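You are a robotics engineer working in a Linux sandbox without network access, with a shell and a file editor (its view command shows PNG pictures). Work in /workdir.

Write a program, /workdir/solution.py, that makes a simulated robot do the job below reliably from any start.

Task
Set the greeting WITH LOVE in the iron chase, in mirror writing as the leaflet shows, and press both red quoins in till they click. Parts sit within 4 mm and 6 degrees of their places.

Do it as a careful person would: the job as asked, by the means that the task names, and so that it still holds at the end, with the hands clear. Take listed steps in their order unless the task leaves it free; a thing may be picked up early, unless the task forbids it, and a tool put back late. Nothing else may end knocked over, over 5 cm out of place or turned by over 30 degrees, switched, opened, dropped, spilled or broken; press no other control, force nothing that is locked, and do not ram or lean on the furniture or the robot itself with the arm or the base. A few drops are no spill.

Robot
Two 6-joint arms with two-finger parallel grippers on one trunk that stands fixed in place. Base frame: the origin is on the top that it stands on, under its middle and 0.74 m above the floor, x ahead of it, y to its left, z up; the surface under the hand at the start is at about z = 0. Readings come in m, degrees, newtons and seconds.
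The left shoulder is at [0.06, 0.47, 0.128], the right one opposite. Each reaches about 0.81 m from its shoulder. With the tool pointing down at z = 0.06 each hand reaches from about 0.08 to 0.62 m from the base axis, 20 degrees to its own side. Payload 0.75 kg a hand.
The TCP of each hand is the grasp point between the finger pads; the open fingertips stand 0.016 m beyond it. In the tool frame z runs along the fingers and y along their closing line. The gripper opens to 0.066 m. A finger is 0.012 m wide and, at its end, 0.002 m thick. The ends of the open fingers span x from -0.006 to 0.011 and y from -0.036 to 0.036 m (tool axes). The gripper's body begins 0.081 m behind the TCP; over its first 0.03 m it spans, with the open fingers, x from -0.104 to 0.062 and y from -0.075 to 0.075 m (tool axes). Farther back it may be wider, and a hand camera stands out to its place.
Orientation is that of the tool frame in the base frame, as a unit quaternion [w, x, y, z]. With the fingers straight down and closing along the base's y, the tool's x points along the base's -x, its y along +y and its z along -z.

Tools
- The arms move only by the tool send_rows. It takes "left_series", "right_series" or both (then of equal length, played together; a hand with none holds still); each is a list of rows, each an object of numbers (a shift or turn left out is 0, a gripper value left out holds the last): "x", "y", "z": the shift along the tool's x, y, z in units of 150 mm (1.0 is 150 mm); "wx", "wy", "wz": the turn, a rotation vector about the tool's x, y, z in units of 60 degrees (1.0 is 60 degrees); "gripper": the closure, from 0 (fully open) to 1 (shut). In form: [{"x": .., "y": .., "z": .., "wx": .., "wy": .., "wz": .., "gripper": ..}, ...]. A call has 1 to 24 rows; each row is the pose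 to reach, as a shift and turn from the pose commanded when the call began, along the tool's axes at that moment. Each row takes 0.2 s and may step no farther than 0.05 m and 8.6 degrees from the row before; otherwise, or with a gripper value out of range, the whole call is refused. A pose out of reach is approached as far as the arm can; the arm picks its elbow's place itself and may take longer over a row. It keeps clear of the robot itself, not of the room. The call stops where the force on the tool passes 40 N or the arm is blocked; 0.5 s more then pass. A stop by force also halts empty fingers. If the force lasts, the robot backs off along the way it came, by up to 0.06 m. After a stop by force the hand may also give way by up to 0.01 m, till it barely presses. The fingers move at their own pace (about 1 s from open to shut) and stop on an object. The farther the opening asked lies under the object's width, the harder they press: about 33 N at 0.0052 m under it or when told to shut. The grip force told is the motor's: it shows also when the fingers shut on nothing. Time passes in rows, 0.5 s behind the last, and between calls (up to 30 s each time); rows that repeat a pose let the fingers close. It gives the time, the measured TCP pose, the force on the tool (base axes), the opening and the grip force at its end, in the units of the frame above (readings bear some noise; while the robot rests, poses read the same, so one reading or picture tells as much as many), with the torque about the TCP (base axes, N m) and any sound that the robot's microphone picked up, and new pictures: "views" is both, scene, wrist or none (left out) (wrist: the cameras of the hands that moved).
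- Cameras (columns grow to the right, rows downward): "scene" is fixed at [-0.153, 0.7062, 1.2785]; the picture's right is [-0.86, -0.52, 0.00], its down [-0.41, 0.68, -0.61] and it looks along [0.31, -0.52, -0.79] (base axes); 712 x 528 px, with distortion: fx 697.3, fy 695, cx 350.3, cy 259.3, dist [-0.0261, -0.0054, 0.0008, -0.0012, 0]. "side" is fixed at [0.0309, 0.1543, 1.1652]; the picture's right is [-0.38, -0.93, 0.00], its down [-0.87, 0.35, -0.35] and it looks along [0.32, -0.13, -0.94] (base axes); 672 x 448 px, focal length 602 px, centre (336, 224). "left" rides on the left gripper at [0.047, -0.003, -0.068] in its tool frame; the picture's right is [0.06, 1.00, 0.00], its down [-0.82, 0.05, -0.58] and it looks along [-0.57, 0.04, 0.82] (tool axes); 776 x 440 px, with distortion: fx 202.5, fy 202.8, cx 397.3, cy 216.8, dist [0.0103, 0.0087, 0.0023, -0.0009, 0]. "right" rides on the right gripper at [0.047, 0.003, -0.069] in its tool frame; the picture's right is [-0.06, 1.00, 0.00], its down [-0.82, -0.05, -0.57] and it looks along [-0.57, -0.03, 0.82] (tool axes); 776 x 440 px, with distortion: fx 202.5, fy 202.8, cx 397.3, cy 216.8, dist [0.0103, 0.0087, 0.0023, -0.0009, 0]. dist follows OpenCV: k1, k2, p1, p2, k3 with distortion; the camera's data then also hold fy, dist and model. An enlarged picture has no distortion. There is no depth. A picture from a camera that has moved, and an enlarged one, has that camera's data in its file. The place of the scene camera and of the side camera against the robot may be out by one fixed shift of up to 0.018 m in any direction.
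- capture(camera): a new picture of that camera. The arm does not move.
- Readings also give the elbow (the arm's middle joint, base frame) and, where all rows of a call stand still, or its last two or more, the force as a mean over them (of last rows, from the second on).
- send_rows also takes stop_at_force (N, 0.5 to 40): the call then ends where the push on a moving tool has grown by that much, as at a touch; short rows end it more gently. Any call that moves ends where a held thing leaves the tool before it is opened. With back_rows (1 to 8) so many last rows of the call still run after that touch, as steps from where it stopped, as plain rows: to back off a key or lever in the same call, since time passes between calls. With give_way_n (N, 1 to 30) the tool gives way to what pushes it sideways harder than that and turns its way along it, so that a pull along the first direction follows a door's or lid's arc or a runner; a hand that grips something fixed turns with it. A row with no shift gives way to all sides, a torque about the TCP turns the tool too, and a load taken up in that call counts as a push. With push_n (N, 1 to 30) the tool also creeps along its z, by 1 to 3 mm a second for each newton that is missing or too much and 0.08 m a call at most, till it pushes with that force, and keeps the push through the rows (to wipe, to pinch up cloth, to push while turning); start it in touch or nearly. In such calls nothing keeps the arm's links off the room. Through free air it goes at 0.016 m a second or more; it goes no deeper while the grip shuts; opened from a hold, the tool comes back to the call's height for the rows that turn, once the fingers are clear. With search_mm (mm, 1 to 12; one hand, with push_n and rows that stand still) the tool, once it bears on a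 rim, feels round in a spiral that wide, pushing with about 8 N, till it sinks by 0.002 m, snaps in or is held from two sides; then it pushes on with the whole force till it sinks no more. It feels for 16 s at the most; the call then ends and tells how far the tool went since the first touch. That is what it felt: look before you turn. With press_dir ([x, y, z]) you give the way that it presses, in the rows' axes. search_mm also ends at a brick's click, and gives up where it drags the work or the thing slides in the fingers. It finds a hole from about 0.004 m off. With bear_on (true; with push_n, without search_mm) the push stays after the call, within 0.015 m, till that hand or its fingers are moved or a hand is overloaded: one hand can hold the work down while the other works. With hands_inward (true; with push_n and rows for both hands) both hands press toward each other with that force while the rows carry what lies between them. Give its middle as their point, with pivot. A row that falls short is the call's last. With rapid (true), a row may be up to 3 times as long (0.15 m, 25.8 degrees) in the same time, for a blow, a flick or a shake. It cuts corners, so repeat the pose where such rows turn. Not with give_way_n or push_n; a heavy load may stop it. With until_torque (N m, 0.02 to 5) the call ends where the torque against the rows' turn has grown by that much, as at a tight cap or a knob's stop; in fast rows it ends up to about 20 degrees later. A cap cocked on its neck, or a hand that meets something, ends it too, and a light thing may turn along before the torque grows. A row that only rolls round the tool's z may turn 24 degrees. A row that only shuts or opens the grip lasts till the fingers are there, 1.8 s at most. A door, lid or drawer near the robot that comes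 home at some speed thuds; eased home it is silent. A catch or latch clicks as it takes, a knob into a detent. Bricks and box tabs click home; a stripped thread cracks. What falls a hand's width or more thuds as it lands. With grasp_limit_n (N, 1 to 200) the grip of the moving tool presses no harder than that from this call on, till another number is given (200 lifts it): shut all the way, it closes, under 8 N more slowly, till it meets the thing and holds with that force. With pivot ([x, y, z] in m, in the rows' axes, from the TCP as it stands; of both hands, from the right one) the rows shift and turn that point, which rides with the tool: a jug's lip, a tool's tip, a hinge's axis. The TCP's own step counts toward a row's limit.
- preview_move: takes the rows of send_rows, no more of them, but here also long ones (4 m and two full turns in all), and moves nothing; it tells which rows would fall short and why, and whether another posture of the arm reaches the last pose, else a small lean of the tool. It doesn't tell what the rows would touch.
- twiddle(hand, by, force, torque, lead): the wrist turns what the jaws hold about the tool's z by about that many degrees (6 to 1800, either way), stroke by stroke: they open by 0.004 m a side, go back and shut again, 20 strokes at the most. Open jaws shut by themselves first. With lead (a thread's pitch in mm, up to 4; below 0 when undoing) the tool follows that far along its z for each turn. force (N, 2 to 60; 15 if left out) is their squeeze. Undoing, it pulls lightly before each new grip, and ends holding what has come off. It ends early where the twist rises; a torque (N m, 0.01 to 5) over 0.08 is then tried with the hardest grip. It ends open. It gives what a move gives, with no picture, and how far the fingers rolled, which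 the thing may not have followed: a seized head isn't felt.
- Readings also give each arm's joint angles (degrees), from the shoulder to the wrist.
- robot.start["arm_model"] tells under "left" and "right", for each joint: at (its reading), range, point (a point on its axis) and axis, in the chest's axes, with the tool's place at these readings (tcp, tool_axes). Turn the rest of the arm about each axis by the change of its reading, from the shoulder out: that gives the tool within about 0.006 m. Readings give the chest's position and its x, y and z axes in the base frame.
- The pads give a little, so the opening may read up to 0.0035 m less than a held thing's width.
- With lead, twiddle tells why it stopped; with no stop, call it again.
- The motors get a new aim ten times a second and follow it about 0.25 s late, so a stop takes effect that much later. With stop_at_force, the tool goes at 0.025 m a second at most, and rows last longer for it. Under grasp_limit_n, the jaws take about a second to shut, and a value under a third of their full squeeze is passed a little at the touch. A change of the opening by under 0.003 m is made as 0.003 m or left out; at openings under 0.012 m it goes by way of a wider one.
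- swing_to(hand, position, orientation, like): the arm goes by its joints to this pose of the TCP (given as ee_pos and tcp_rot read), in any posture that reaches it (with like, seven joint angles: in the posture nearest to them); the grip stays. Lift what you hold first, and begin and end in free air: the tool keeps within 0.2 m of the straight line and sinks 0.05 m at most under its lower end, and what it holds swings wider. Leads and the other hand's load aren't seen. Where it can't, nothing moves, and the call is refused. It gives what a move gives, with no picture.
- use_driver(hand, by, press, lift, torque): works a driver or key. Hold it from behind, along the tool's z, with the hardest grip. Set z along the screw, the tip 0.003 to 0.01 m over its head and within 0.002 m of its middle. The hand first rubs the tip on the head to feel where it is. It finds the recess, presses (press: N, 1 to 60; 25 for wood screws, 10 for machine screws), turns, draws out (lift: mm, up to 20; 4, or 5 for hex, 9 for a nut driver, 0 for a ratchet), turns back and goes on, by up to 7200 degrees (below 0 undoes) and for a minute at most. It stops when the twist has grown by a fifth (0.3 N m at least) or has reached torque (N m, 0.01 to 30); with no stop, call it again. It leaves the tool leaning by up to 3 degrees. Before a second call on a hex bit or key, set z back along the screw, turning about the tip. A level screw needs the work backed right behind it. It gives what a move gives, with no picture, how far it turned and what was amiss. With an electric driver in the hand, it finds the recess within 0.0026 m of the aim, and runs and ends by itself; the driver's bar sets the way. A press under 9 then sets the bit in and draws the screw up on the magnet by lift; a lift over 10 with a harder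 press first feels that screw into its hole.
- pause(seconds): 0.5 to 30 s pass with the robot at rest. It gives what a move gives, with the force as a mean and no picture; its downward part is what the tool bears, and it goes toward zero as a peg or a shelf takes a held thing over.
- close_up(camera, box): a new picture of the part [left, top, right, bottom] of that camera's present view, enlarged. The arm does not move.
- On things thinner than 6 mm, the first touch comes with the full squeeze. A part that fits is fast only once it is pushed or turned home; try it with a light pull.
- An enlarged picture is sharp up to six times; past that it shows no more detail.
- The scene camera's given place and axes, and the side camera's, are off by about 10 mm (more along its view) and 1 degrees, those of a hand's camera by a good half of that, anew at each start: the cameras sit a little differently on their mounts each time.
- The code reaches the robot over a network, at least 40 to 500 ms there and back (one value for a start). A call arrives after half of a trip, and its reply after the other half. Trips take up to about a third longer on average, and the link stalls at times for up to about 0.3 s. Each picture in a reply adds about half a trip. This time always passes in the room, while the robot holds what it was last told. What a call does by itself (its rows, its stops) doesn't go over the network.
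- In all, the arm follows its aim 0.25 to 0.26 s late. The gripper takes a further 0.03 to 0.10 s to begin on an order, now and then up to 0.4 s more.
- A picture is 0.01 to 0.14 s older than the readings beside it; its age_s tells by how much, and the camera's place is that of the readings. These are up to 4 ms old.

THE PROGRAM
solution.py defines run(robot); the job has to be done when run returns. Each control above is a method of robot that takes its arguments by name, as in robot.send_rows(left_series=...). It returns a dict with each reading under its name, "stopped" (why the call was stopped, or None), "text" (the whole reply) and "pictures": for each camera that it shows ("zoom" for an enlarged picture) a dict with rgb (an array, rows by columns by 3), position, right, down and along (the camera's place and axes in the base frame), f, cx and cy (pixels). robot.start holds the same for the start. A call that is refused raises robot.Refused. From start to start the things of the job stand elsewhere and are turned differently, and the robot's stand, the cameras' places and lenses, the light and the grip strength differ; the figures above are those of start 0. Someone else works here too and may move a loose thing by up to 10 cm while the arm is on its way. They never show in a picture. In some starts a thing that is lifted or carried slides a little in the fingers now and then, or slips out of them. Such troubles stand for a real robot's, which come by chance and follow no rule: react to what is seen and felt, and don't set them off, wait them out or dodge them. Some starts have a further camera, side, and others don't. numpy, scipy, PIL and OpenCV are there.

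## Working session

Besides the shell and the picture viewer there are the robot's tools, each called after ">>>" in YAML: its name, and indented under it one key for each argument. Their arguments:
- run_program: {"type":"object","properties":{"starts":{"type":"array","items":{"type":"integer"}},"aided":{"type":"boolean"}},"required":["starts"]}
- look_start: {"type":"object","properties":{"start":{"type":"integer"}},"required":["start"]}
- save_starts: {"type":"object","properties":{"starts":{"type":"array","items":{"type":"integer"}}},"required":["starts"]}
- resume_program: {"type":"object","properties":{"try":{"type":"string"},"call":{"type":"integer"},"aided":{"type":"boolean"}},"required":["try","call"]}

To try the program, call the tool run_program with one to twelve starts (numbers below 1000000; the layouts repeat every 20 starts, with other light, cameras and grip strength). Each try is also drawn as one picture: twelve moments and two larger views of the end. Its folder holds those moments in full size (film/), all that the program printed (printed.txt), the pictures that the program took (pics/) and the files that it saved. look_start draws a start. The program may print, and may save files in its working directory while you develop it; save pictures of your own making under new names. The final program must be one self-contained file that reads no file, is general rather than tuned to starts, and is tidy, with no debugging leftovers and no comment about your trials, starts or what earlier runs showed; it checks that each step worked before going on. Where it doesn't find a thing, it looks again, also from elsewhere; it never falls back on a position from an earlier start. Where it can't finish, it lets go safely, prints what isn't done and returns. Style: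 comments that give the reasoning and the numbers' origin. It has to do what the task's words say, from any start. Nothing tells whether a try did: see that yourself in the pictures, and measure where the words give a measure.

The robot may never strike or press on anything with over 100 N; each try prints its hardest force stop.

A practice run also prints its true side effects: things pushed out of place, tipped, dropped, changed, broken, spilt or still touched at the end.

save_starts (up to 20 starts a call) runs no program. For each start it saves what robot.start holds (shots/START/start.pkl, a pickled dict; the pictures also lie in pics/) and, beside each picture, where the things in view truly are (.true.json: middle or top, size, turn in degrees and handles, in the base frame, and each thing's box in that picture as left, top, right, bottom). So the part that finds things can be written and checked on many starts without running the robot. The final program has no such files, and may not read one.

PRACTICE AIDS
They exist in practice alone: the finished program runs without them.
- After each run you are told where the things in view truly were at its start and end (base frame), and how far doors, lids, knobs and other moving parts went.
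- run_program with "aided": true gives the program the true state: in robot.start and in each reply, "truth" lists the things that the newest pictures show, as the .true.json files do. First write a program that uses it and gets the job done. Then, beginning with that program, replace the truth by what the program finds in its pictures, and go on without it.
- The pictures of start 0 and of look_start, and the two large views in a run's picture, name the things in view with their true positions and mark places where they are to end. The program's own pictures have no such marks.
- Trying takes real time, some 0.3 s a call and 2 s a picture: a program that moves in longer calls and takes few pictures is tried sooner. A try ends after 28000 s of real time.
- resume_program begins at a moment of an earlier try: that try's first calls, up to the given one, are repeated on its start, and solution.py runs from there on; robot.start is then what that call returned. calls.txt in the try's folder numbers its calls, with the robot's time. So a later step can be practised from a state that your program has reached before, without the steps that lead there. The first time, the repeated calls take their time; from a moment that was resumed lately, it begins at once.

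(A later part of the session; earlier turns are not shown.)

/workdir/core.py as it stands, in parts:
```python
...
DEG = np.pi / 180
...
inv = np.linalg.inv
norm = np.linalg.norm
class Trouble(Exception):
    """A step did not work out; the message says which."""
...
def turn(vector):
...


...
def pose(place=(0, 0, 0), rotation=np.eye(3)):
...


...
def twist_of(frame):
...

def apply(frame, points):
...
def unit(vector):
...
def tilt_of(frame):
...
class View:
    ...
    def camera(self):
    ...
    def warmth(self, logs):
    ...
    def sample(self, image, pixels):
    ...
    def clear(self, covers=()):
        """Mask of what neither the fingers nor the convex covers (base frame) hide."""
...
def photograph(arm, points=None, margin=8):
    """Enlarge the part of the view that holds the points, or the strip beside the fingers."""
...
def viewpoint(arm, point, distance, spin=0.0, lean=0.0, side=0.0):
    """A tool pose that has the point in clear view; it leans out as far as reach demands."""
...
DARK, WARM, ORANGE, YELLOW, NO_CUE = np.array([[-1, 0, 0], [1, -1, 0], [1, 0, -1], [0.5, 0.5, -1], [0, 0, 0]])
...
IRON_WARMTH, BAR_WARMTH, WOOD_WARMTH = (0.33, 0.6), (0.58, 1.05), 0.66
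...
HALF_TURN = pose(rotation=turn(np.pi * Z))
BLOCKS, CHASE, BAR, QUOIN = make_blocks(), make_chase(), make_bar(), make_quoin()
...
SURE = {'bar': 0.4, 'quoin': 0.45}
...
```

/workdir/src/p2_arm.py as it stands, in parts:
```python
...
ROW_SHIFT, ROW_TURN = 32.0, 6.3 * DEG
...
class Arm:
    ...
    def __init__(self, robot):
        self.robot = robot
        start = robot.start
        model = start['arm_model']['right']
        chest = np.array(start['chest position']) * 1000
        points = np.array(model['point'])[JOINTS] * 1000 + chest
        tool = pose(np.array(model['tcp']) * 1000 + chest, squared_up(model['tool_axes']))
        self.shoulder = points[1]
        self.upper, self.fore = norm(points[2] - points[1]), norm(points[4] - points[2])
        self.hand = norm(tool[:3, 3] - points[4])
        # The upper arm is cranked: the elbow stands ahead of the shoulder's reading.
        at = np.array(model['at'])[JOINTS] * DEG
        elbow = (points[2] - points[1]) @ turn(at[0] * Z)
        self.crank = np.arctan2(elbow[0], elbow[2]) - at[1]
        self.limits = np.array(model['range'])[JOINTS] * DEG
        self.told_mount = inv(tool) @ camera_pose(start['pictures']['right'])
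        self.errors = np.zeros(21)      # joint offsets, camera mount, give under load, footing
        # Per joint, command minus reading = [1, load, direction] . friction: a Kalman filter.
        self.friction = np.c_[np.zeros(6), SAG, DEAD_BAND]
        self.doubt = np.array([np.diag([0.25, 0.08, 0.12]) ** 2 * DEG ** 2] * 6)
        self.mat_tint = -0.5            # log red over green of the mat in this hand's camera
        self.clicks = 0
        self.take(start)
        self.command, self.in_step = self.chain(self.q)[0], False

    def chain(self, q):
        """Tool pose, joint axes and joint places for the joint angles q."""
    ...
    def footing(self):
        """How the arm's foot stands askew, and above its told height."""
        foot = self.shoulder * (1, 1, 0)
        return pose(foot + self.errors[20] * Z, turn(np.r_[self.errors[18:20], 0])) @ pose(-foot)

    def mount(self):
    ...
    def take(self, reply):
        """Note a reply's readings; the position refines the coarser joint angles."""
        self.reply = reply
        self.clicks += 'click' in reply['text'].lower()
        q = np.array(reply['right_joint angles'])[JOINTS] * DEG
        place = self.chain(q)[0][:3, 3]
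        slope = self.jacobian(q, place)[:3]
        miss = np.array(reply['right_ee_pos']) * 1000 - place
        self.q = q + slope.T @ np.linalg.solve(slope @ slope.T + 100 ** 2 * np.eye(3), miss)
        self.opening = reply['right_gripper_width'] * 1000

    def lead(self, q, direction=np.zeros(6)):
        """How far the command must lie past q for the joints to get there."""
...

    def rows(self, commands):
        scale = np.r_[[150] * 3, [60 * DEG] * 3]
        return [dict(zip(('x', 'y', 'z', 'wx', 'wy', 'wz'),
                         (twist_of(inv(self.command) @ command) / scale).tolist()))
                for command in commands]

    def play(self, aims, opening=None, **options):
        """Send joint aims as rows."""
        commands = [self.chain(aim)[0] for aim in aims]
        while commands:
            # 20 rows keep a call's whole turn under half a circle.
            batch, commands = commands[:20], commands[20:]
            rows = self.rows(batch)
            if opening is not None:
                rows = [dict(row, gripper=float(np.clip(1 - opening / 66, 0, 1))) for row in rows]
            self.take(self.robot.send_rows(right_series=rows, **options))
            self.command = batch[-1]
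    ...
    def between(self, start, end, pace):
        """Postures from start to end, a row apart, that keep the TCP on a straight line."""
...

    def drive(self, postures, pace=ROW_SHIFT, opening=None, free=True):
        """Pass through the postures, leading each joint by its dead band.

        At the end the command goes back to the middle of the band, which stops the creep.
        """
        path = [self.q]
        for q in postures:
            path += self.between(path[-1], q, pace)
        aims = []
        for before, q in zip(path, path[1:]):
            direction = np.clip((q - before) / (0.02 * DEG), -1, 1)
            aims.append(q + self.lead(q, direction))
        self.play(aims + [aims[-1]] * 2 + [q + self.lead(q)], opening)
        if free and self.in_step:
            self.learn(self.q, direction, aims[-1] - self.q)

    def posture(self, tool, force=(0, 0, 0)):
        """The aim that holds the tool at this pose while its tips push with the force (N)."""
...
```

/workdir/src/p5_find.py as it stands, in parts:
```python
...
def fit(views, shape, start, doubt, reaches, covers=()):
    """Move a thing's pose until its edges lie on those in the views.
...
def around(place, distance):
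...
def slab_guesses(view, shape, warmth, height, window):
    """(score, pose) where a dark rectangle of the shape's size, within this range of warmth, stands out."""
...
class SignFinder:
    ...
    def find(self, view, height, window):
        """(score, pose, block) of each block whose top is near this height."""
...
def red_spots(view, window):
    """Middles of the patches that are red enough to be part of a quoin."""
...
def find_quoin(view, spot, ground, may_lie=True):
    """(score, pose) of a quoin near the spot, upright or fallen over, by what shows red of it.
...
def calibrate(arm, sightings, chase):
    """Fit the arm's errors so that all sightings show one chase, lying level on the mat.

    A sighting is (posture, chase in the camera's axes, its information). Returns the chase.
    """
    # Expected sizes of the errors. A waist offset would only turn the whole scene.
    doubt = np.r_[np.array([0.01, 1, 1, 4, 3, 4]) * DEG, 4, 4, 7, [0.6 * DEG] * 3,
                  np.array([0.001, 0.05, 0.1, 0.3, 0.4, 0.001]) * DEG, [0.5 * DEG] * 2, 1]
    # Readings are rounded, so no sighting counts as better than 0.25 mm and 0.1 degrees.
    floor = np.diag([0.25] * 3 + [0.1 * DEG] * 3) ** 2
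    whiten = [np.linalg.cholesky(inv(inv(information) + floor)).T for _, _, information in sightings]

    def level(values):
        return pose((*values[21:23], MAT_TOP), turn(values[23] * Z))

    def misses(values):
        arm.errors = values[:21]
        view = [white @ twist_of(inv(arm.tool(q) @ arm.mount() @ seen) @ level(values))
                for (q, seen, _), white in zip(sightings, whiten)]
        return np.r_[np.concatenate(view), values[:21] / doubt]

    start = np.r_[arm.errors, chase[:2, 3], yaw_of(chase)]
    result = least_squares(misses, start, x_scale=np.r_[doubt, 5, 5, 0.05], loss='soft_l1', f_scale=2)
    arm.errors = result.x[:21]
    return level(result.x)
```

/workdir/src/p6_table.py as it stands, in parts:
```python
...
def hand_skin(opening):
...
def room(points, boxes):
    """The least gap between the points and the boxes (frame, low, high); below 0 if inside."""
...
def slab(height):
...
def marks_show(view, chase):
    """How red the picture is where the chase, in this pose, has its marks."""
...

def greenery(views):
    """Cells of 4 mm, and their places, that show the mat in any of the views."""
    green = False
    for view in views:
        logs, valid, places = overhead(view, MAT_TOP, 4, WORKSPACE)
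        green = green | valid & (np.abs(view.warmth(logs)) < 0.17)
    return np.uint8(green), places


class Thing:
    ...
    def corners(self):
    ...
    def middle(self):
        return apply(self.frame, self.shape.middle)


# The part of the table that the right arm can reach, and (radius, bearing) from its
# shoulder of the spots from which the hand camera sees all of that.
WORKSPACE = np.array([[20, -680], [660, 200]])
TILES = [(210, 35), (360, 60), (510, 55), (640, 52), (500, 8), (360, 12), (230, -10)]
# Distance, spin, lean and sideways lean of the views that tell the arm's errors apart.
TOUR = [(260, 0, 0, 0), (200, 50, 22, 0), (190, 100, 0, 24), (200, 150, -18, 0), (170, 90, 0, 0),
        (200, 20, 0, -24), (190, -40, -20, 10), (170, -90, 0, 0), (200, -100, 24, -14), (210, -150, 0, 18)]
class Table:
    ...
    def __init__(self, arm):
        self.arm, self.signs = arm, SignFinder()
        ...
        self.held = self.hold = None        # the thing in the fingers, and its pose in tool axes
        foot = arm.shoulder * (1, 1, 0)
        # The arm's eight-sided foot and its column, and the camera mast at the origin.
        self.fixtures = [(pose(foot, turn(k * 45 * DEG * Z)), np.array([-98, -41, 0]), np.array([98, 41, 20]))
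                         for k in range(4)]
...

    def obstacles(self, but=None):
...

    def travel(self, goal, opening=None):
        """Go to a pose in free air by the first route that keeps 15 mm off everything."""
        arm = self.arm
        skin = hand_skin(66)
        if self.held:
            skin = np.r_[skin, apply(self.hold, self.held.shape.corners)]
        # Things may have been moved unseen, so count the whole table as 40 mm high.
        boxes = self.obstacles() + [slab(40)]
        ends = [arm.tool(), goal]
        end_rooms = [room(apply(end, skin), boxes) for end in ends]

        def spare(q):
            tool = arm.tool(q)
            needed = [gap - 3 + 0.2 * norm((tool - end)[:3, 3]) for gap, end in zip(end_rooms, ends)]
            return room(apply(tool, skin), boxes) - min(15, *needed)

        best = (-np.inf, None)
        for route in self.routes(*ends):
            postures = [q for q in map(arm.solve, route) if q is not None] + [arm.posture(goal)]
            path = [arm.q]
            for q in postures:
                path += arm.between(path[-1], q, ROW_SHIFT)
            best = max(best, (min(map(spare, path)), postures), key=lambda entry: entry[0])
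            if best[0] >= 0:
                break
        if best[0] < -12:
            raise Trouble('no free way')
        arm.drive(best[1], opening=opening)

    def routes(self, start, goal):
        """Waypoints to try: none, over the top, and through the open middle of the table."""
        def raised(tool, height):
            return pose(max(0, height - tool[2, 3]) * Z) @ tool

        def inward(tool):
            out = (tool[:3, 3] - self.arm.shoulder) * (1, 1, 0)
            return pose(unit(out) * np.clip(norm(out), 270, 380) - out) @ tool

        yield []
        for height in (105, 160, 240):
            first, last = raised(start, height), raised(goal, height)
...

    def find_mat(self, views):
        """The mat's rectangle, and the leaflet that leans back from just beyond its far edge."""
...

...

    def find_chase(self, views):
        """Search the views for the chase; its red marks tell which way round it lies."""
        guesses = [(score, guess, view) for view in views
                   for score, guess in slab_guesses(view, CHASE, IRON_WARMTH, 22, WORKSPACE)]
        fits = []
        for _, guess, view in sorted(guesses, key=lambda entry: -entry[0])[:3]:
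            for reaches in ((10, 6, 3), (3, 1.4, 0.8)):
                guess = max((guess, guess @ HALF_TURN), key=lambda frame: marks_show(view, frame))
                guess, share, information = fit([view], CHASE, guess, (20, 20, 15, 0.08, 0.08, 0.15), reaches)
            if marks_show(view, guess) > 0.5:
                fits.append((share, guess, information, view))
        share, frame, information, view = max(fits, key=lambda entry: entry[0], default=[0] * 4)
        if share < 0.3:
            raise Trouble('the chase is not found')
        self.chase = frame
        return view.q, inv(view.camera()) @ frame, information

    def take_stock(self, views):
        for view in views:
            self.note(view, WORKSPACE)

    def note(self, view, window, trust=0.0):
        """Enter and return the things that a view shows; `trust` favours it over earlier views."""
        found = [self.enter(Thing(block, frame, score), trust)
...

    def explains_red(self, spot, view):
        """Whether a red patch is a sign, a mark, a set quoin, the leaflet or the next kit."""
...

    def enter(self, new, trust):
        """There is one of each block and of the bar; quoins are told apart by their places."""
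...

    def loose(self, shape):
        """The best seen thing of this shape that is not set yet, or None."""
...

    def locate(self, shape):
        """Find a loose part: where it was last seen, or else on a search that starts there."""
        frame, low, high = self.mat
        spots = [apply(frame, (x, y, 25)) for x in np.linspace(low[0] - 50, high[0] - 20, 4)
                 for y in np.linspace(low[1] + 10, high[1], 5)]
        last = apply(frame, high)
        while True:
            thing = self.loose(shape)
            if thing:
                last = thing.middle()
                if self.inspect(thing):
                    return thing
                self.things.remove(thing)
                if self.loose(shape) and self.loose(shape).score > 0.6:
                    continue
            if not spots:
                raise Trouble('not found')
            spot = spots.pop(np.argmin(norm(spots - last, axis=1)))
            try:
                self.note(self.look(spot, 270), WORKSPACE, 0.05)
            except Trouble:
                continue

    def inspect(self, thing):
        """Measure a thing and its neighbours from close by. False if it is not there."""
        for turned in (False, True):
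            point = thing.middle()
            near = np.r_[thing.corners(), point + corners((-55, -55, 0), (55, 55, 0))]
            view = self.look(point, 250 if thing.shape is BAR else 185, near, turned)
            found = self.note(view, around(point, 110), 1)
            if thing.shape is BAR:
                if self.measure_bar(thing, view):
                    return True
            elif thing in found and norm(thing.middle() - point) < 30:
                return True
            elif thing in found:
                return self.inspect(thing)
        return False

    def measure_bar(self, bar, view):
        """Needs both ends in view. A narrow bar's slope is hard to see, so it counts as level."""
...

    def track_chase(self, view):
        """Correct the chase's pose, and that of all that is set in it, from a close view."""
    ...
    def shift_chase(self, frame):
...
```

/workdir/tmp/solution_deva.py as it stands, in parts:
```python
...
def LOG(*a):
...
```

```bash
cd /workdir && cp -r src tmp/src_015 && python - <<'E'
import re
def sub(fn,a,b):
    s=open(fn).read(); assert s.count(a)==1,(fn,a,s.count(a)); open(fn,'w').write(s.replace(a,b))
f='src/p2_arm.py'
sub(f,"""        self.clicks += 'click' in reply['text'].lower()
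""","""        heard = reply['text'].partition('heard:')[2]
        self.clicks += 'snap' in heard or 'click' in heard
""")
sub(f,"""    def rows(self, commands):
        scale = np.r_[[150] * 3, [60 * DEG] * 3]
        return [dict(zip(('x', 'y', 'z', 'wx', 'wy', 'wz'),
                         (twist_of(inv(self.command) @ command) / scale).tolist()))
                for command in commands]
""","""    def rows(self, commands):
        \"\"\"Rows for a series of commands; their turns run on smoothly past half a circle.\"\"\"
        rows, spin = [], np.zeros(3)
        for command in commands:
            shift, short = np.split(twist_of(inv(self.command) @ command), 2)
            spin = min(short, short - 2 * np.pi * unit(short), key=lambda vector: norm(vector - spin))
            rows.append(dict(zip(('x', 'y', 'z', 'wx', 'wy', 'wz'), np.r_[shift / 150, spin / (60 * DEG)].tolist())))
        return rows

    def allows(self, path):
        \"\"\"Whether the robot would follow these postures, for it keeps a wide berth round itself.\"\"\"
        # Near a full circle a row's turn loses its meaning, so the preview ends before that.
        path = list(itertools.takewhile(lambda q: abs(q[5] - q[0] - self.q[5] + self.q[0]) < 280 * DEG, path))
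        rows = self.rows([self.chain(q + self.lead(q))[0] for q in path[::-(len(path) // 24 + 1)][::-1]])
        return 'fall short' not in self.robot.preview_move(right_series=rows)['text']
""")
sub(f,"""        path = [self.q]
        for q in postures:
            path += self.between(path[-1], q, pace)
        aims = []
""","""        path = self.path(postures, pace)
        aims = []
""")
sub(f,"""    def drive(self, postures""","""    def path(self, postures, pace=ROW_SHIFT):
        path = [self.q]
        for q in postures:
            path += self.between(path[-1], q, pace)
        return path

    def drive(self, postures""")
sub(f,"""        self.shoulder = points[1]
""","""        self.shoulder, self.foot = points[1], points[1] * (1, 1, 0)
""")
sub(f,"""        foot = self.shoulder * (1, 1, 0)
        return pose(foot + self.errors[20] * Z, turn(np.r_[self.errors[18:20], 0])) @ pose(-foot)
""","""        return pose(self.foot + self.errors[20] * Z, turn(np.r_[self.errors[18:20], 0])) @ pose(-self.foot)
""")

f='src/p5_find.py'
sub(f,"""    A sighting is (posture, chase in the camera's axes, its information). Returns the chase.
""","""    A sighting is (posture, chase in the camera's axes, its information). Returns the chase
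    and the root mean square of what is left unexplained, in standard deviations.
""")
sub(f,"    return level(result.x)\n","    return level(result.x), np.sqrt(np.mean(result.fun ** 2))\n")

f='src/p6_table.py'
sub(f,"""        foot = arm.shoulder * (1, 1, 0)
        # The arm's""","""        foot = arm.foot
        # The arm's""")
s=open(f).read()
a=s.index("    def travel(self, goal"); b=s.index("    def find_mat(self")
s=s[:a]+'''    def travel(self, goal, opening=None):
        """Go to a pose in free air by the first route that keeps 15 mm off everything."""
        arm = self.arm
        skin = hand_skin(66)
        if self.held:
            skin = np.r_[skin, apply(self.hold, self.held.shape.corners)]
        # Things may have been moved unseen, so count the whole table as 40 mm high.
        boxes = self.obstacles() + [slab(40)]
        ends = [arm.tool(), goal]
        end_rooms = [room(apply(end, skin), boxes) for end in ends]

        def spare(q):
            tool = arm.tool(q)
            needed = [gap - 3 + 0.2 * norm((tool - end)[:3, 3]) for gap, end in zip(end_rooms, ends)]
            return room(apply(tool, skin), boxes) - min(15, *needed)

        best = (-12, None)
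        for route in self.routes(*ends):
            postures = [q for q in map(arm.solve, route) if q is not None] + [arm.posture(goal)]
            path = arm.path(postures)
            least = min(map(spare, path))
            if least > best[0] and arm.allows(path):
                best = least, postures
                if least >= 0:
                    break
        if best[1] is None:
            raise Trouble('no free way')
        arm.drive(best[1], opening=opening)

    def routes(self, start, goal):
        """Waypoints to try: none, over the top, and through the open middle of the table."""
        def raised(tool, height):
            return pose(max(0, height - tool[2, 3]) * Z) @ tool

        yield []
        for height in (105, 160, 240):
            first, last = raised(start, height), raised(goal, height)
            yield [first, last]
            yield [first, self.inward(first), self.inward(last), last]
            yield [self.inward(first), self.inward(last)]

    def inward(self, tool):
        """The pose moved into the ring round the shoulder where the arm is least hampered."""
        out = (tool[:3, 3] - self.arm.foot) * (1, 1, 0)
        return pose(unit(out) * np.clip(norm(out), 270, 380) - out) @ tool

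    def berth(self, points):
        """Roughly how far points stay outside the zone that the robot keeps clear round its foot."""
        return norm(points - self.arm.foot, axis=1).min() - 130     # from previews, good to 15 mm

    def permits(self, *tools):
        """Ask the robot whether it goes to these poses, with 3 mm to spare towards its foot."""
        tools = [pose(3 * unit(self.arm.foot - tool[:3, 3])) @ tool for tool in tools]
        postures = list(map(self.arm.solve, tools))
        way = [q for q in map(self.arm.solve, map(self.inward, (self.arm.tool(), tools[0]))) if q is not None]
        return all(q is not None for q in postures) and self.arm.allows(self.arm.path(way + postures))

    def look(self, point, distance, points=None, turned=False):
        """A picture of the point from the first viewpoint that has room for the hand."""
        boxes = self.obstacles()
        spins = (0, 60, -60, 120, -120, 165)
        for lean, spin in itertools.product((0, -20, 20), spins[::-1] if turned else spins):
            tool = viewpoint(self.arm, point, distance, spin * DEG, lean * DEG)
            if tool is not None and room(apply(tool, hand_skin(66)), boxes) > 25 and self.permits(tool):
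                self.travel(tool, None if self.held else 66)
                return photograph(self.arm, points)
        raise Trouble('no place to look from')

    def look_over(self, tiles, distance=340):
        return [self.look(self.arm.foot + turn(bearing * DEG * Z) @ (radius, 0, 25), distance)
                for radius, bearing in tiles]

    def look_at_chase(self, turned=False):
        return self.look(self.chase[:3, 3] + 20 * Z, 240, apply(self.chase, CHASE.corners), turned)

    # Finding things

    def explore(self):
        """The first survey, which also calibrates the arm against the chase."""
        arm = self.arm
        self.chase, arm.errors = None, np.zeros_like(arm.errors)
        views = self.look_over(TILES)
        tints = np.concatenate([np.log(view.rgb[::4, ::4] + 4.0).reshape(-1, 3) @ WARM for view in views])
        arm.mat_tint = np.median(tints[tints < -0.25])      # nothing else is this green
        self.find_mat(views)
        frame, view, information = self.find_chase(views)
        sightings = [(view.q, inv(view.camera()) @ frame, information)]
        self.chase, misfit = calibrate(arm, sightings, frame)
        for distance, *angles in TOUR:
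            tool = viewpoint(arm, self.chase[:3, 3] + 10 * Z, distance, *np.array(angles) * DEG)
            if tool is None or room(apply(tool, hand_skin(66)), self.obstacles()) < 25 or not self.permits(tool):
                continue
            self.travel(tool)
            view = photograph(arm, apply(self.chase, CHASE.corners), 16)
            frame, share, information = fit([view], CHASE, self.chase, (15, 15, 10, 0.06, 0.06, 0.1),
                                            (16, 10, 6, 3, 1.4, 0.8, 0.5))
            if share > 0.4:
                sightings.append((view.q, inv(view.camera()) @ frame, information))
                self.chase, misfit = calibrate(arm, sightings, self.chase)
            LOG('tour', share, misfit)
        if len(sightings) < 7 or misfit > 3:
            raise Trouble('the views of the chase do not agree')
        self.find_mat(views)
        self.take_stock(views)

    def survey(self):
        """Look over everything anew, since things are not where they were thought to be."""
        views = self.look_over(TILES)
        self.things = [thing for thing in self.things if thing.slot or thing is self.held]
        self.shift_chase(self.find_chase(views)[0])
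        if not self.track_chase(self.look_at_chase()):
            raise Trouble('the chase is not found')
        return views

'''+s[b:]
a=s.index("    def find_chase(self"); b=s.index("    def take_stock(self")
s=s[:a]+'''    def find_chase(self, views):
        """(pose, view, information) of the chase; its red marks tell which way round it lies."""
        guesses = [(score, guess, view) for view in views
                   for score, guess in slab_guesses(view, CHASE, IRON_WARMTH, 22, WORKSPACE)]
        # Once it holds much type, it is found more surely by that.
        inside = [thing for thing in self.things if thing.slot]
        places = {thing.shape: thing.slot.place for thing in inside if not thing.shape.symmetric}
        guesses += [(score, frame @ inv(places[block]), view) for view in views if places
                    for score, frame, block in self.signs.find(view, 29, WORKSPACE) if block in places]
        fits = []
        for _, guess, view in sorted(guesses, key=lambda entry: -entry[0])[:4]:
            for reaches in ((10, 6, 3), (3, 1.4, 0.8)):
                guess = max((guess, guess @ HALF_TURN), key=lambda frame: marks_show(view, frame))
                covers = [apply(guess @ thing.slot.place, thing.shape.corners) for thing in inside]
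                guess, share, information = fit([view], CHASE, guess, (20, 20, 15, 0.08, 0.08, 0.15), reaches, covers)
            if marks_show(view, guess) > 0.5:
                fits.append((share, guess, view, information))
        share, *found = max(fits, key=lambda entry: entry[0], default=[0])
        if share < 0.3:
            raise Trouble('the chase is not found')
        return found

'''+s[b:]
a=s.index("    def note(self"); b=s.index("    def explains_red(self")
s=s[:a]+'''    def note(self, view, window, close=False):
        """Enter and return the things that a view shows. A close view overrules earlier ones."""
        found = [self.enter(Thing(block, frame, score), close)
                 for score, frame, block in self.signs.find(view, 29, window)]
        if not close and not any(thing.slot for thing in self.things):
            found += [self.enter(Thing(BAR, guess, score), close)
                      for score, guess in slab_guesses(view, BAR, BAR_WARMTH, 26, window)[:1]]
        for spot in red_spots(view, window):
            if not self.explains_red(spot, view):
                score, frame = self.find_quoin(view, spot)
                if score > 0.45:
                    found.append(self.enter(Thing(QUOIN, frame, score), close))
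        self.things = [thing for thing in self.things
                       if thing in found or thing.slot or thing is self.held or not shows_mat(view, thing)]
        return found

'''+s[b:]
a=s.index("    def enter(self"); b=s.index("    def loose(self")
s=s[:a]+'''    def enter(self, new, close):
        """Two things can't share a place: what is set or held stays, else the better seen one."""
        rivals = [old for old in self.things if old.overlaps(new)]
        if any(old.slot or old is self.held or old.shape is not new.shape and old.score > new.score
               for old in rivals):
            return None
        thing = next((old for old in rivals if old.shape is new.shape), new)
        if close or new.score > thing.score:
            thing.frame, thing.score = new.frame, new.score
        sole = close and new.score > SURE and new.shape is not QUOIN    # there is one of each block
        self.things = [old for old in self.things
                       if old not in rivals and (old.slot or not sole or old.shape is not new.shape)] + [thing]
        return thing

'''+s[b:]
a=s.index("    def locate(self"); b=s.index("    def measure_bar(self")
s=s[:a]+'''    def locate(self, shape):
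        """Find a loose part: where it was last seen, or else on a search that starts there."""
        frame, low, high = self.mat
        spots = [apply(frame, (x, y, 25)) for x in np.linspace(low[0] - 50, high[0] - 20, 4)
                 for y in np.linspace(low[1] + 10, high[1], 5)]
        last, refuted = None, []
        while True:
            thing = self.loose(shape)
            if thing:
                place = thing.middle()
                if sum(norm(place - other) < 25 for other in refuted) < 2 and self.inspect(thing):
                    return thing
                self.things = [other for other in self.things if other is not thing]
                refuted.append(place)
                if last is None:
                    last = place
                    spots.append(place * (1, 1, 0) + 25 * Z)
            elif spots:
                spot = spots.pop(np.argmin(norm(spots - (apply(frame, high) if last is None else last), axis=1)))
                try:
                    self.note(self.look(spot, 270), WORKSPACE)
                except Trouble:
                    continue
            else:
                raise Trouble('it is not found')

    def inspect(self, thing):
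        """Measure a thing and its neighbours from close by. False if it is not there."""
        for turned in (False, True):
            point = thing.middle()
            near = np.r_[thing.corners(), point + corners((-55, -55, 0), (55, 55, 0))]
            try:
                view = self.look(point, 250 if thing.shape is BAR else 185, near, turned)
            except Trouble:
                return False
            found = self.note(view, around(point, 110), close=True)
            LOG('inspect', thing.shape.name, point, thing in found, thing.score, round(tilt_of(thing.frame) / DEG))
            if thing not in self.things:
                return False
            if self.measure_bar(thing, view) if thing.shape is BAR else thing in found:
                return True
        return False

'''+s[b:]
s=s.replace('''        return apply(self.frame, self.shape.middle)
''','''        return apply(self.frame, self.shape.middle)

    def overlaps(self, other):
        """Whether either one's middle lies in the other, give or take the error of a far view."""
        margin = 12 if self.shape is other.shape else 5
        return any(room(a.middle()[None], [(b.frame, b.shape.low, b.shape.high)]) < margin
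                   for a, b in ((self, other), (other, self)))
''')
s=s.replace('''def greenery(views):''','''def shows_mat(view, thing):
    """Whether the view has bare mat where most of the thing should be."""
    points = (thing.corners() + thing.middle()) / 2
    pixels = view.pixels(apply(inv(view.camera()), points[None]))
    green = np.abs(view.warmth(np.log(view.sample(view.rgb, pixels) + 4.0))) < 0.17
    return (green & (view.sample(view.clear(), pixels) > 0)).mean() > 0.7


def greenery(views):''')
s=s.replace('''# The part of the table that''','''SURE = 0.85     # a block that scores this much is no chance likeness
# The part of the table that''')
open(f,'w').write(s)
E
grep -n "SURE" src/*.py
```

```text
src/p6_table.py:90:SURE = 0.85     # a block that scores this much is no chance likeness
src/p6_table.py:336:        sole = close and new.score > SURE and new.shape is not QUOIN    # there is one of each block
src/p7_job.py:172:        if score < SURE.get(thing.shape.name, 0.75) or norm(change[:3]) > 10 or norm(change[3:]) > 15 * DEG:
src/p7_job.py:217:            if fits[-1][0] > SURE.get(table.held.shape.name, 0.75) + 0.1:
src/p7_job.py:221:        if score < SURE.get(table.held.shape.name, 0.75):
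src/p7_job.py:268:            seen = score > SURE.get(thing.shape.name, 0.75)
src/p7_job.py:349:SURE = {'bar': 0.4, 'quoin': 0.45}
```

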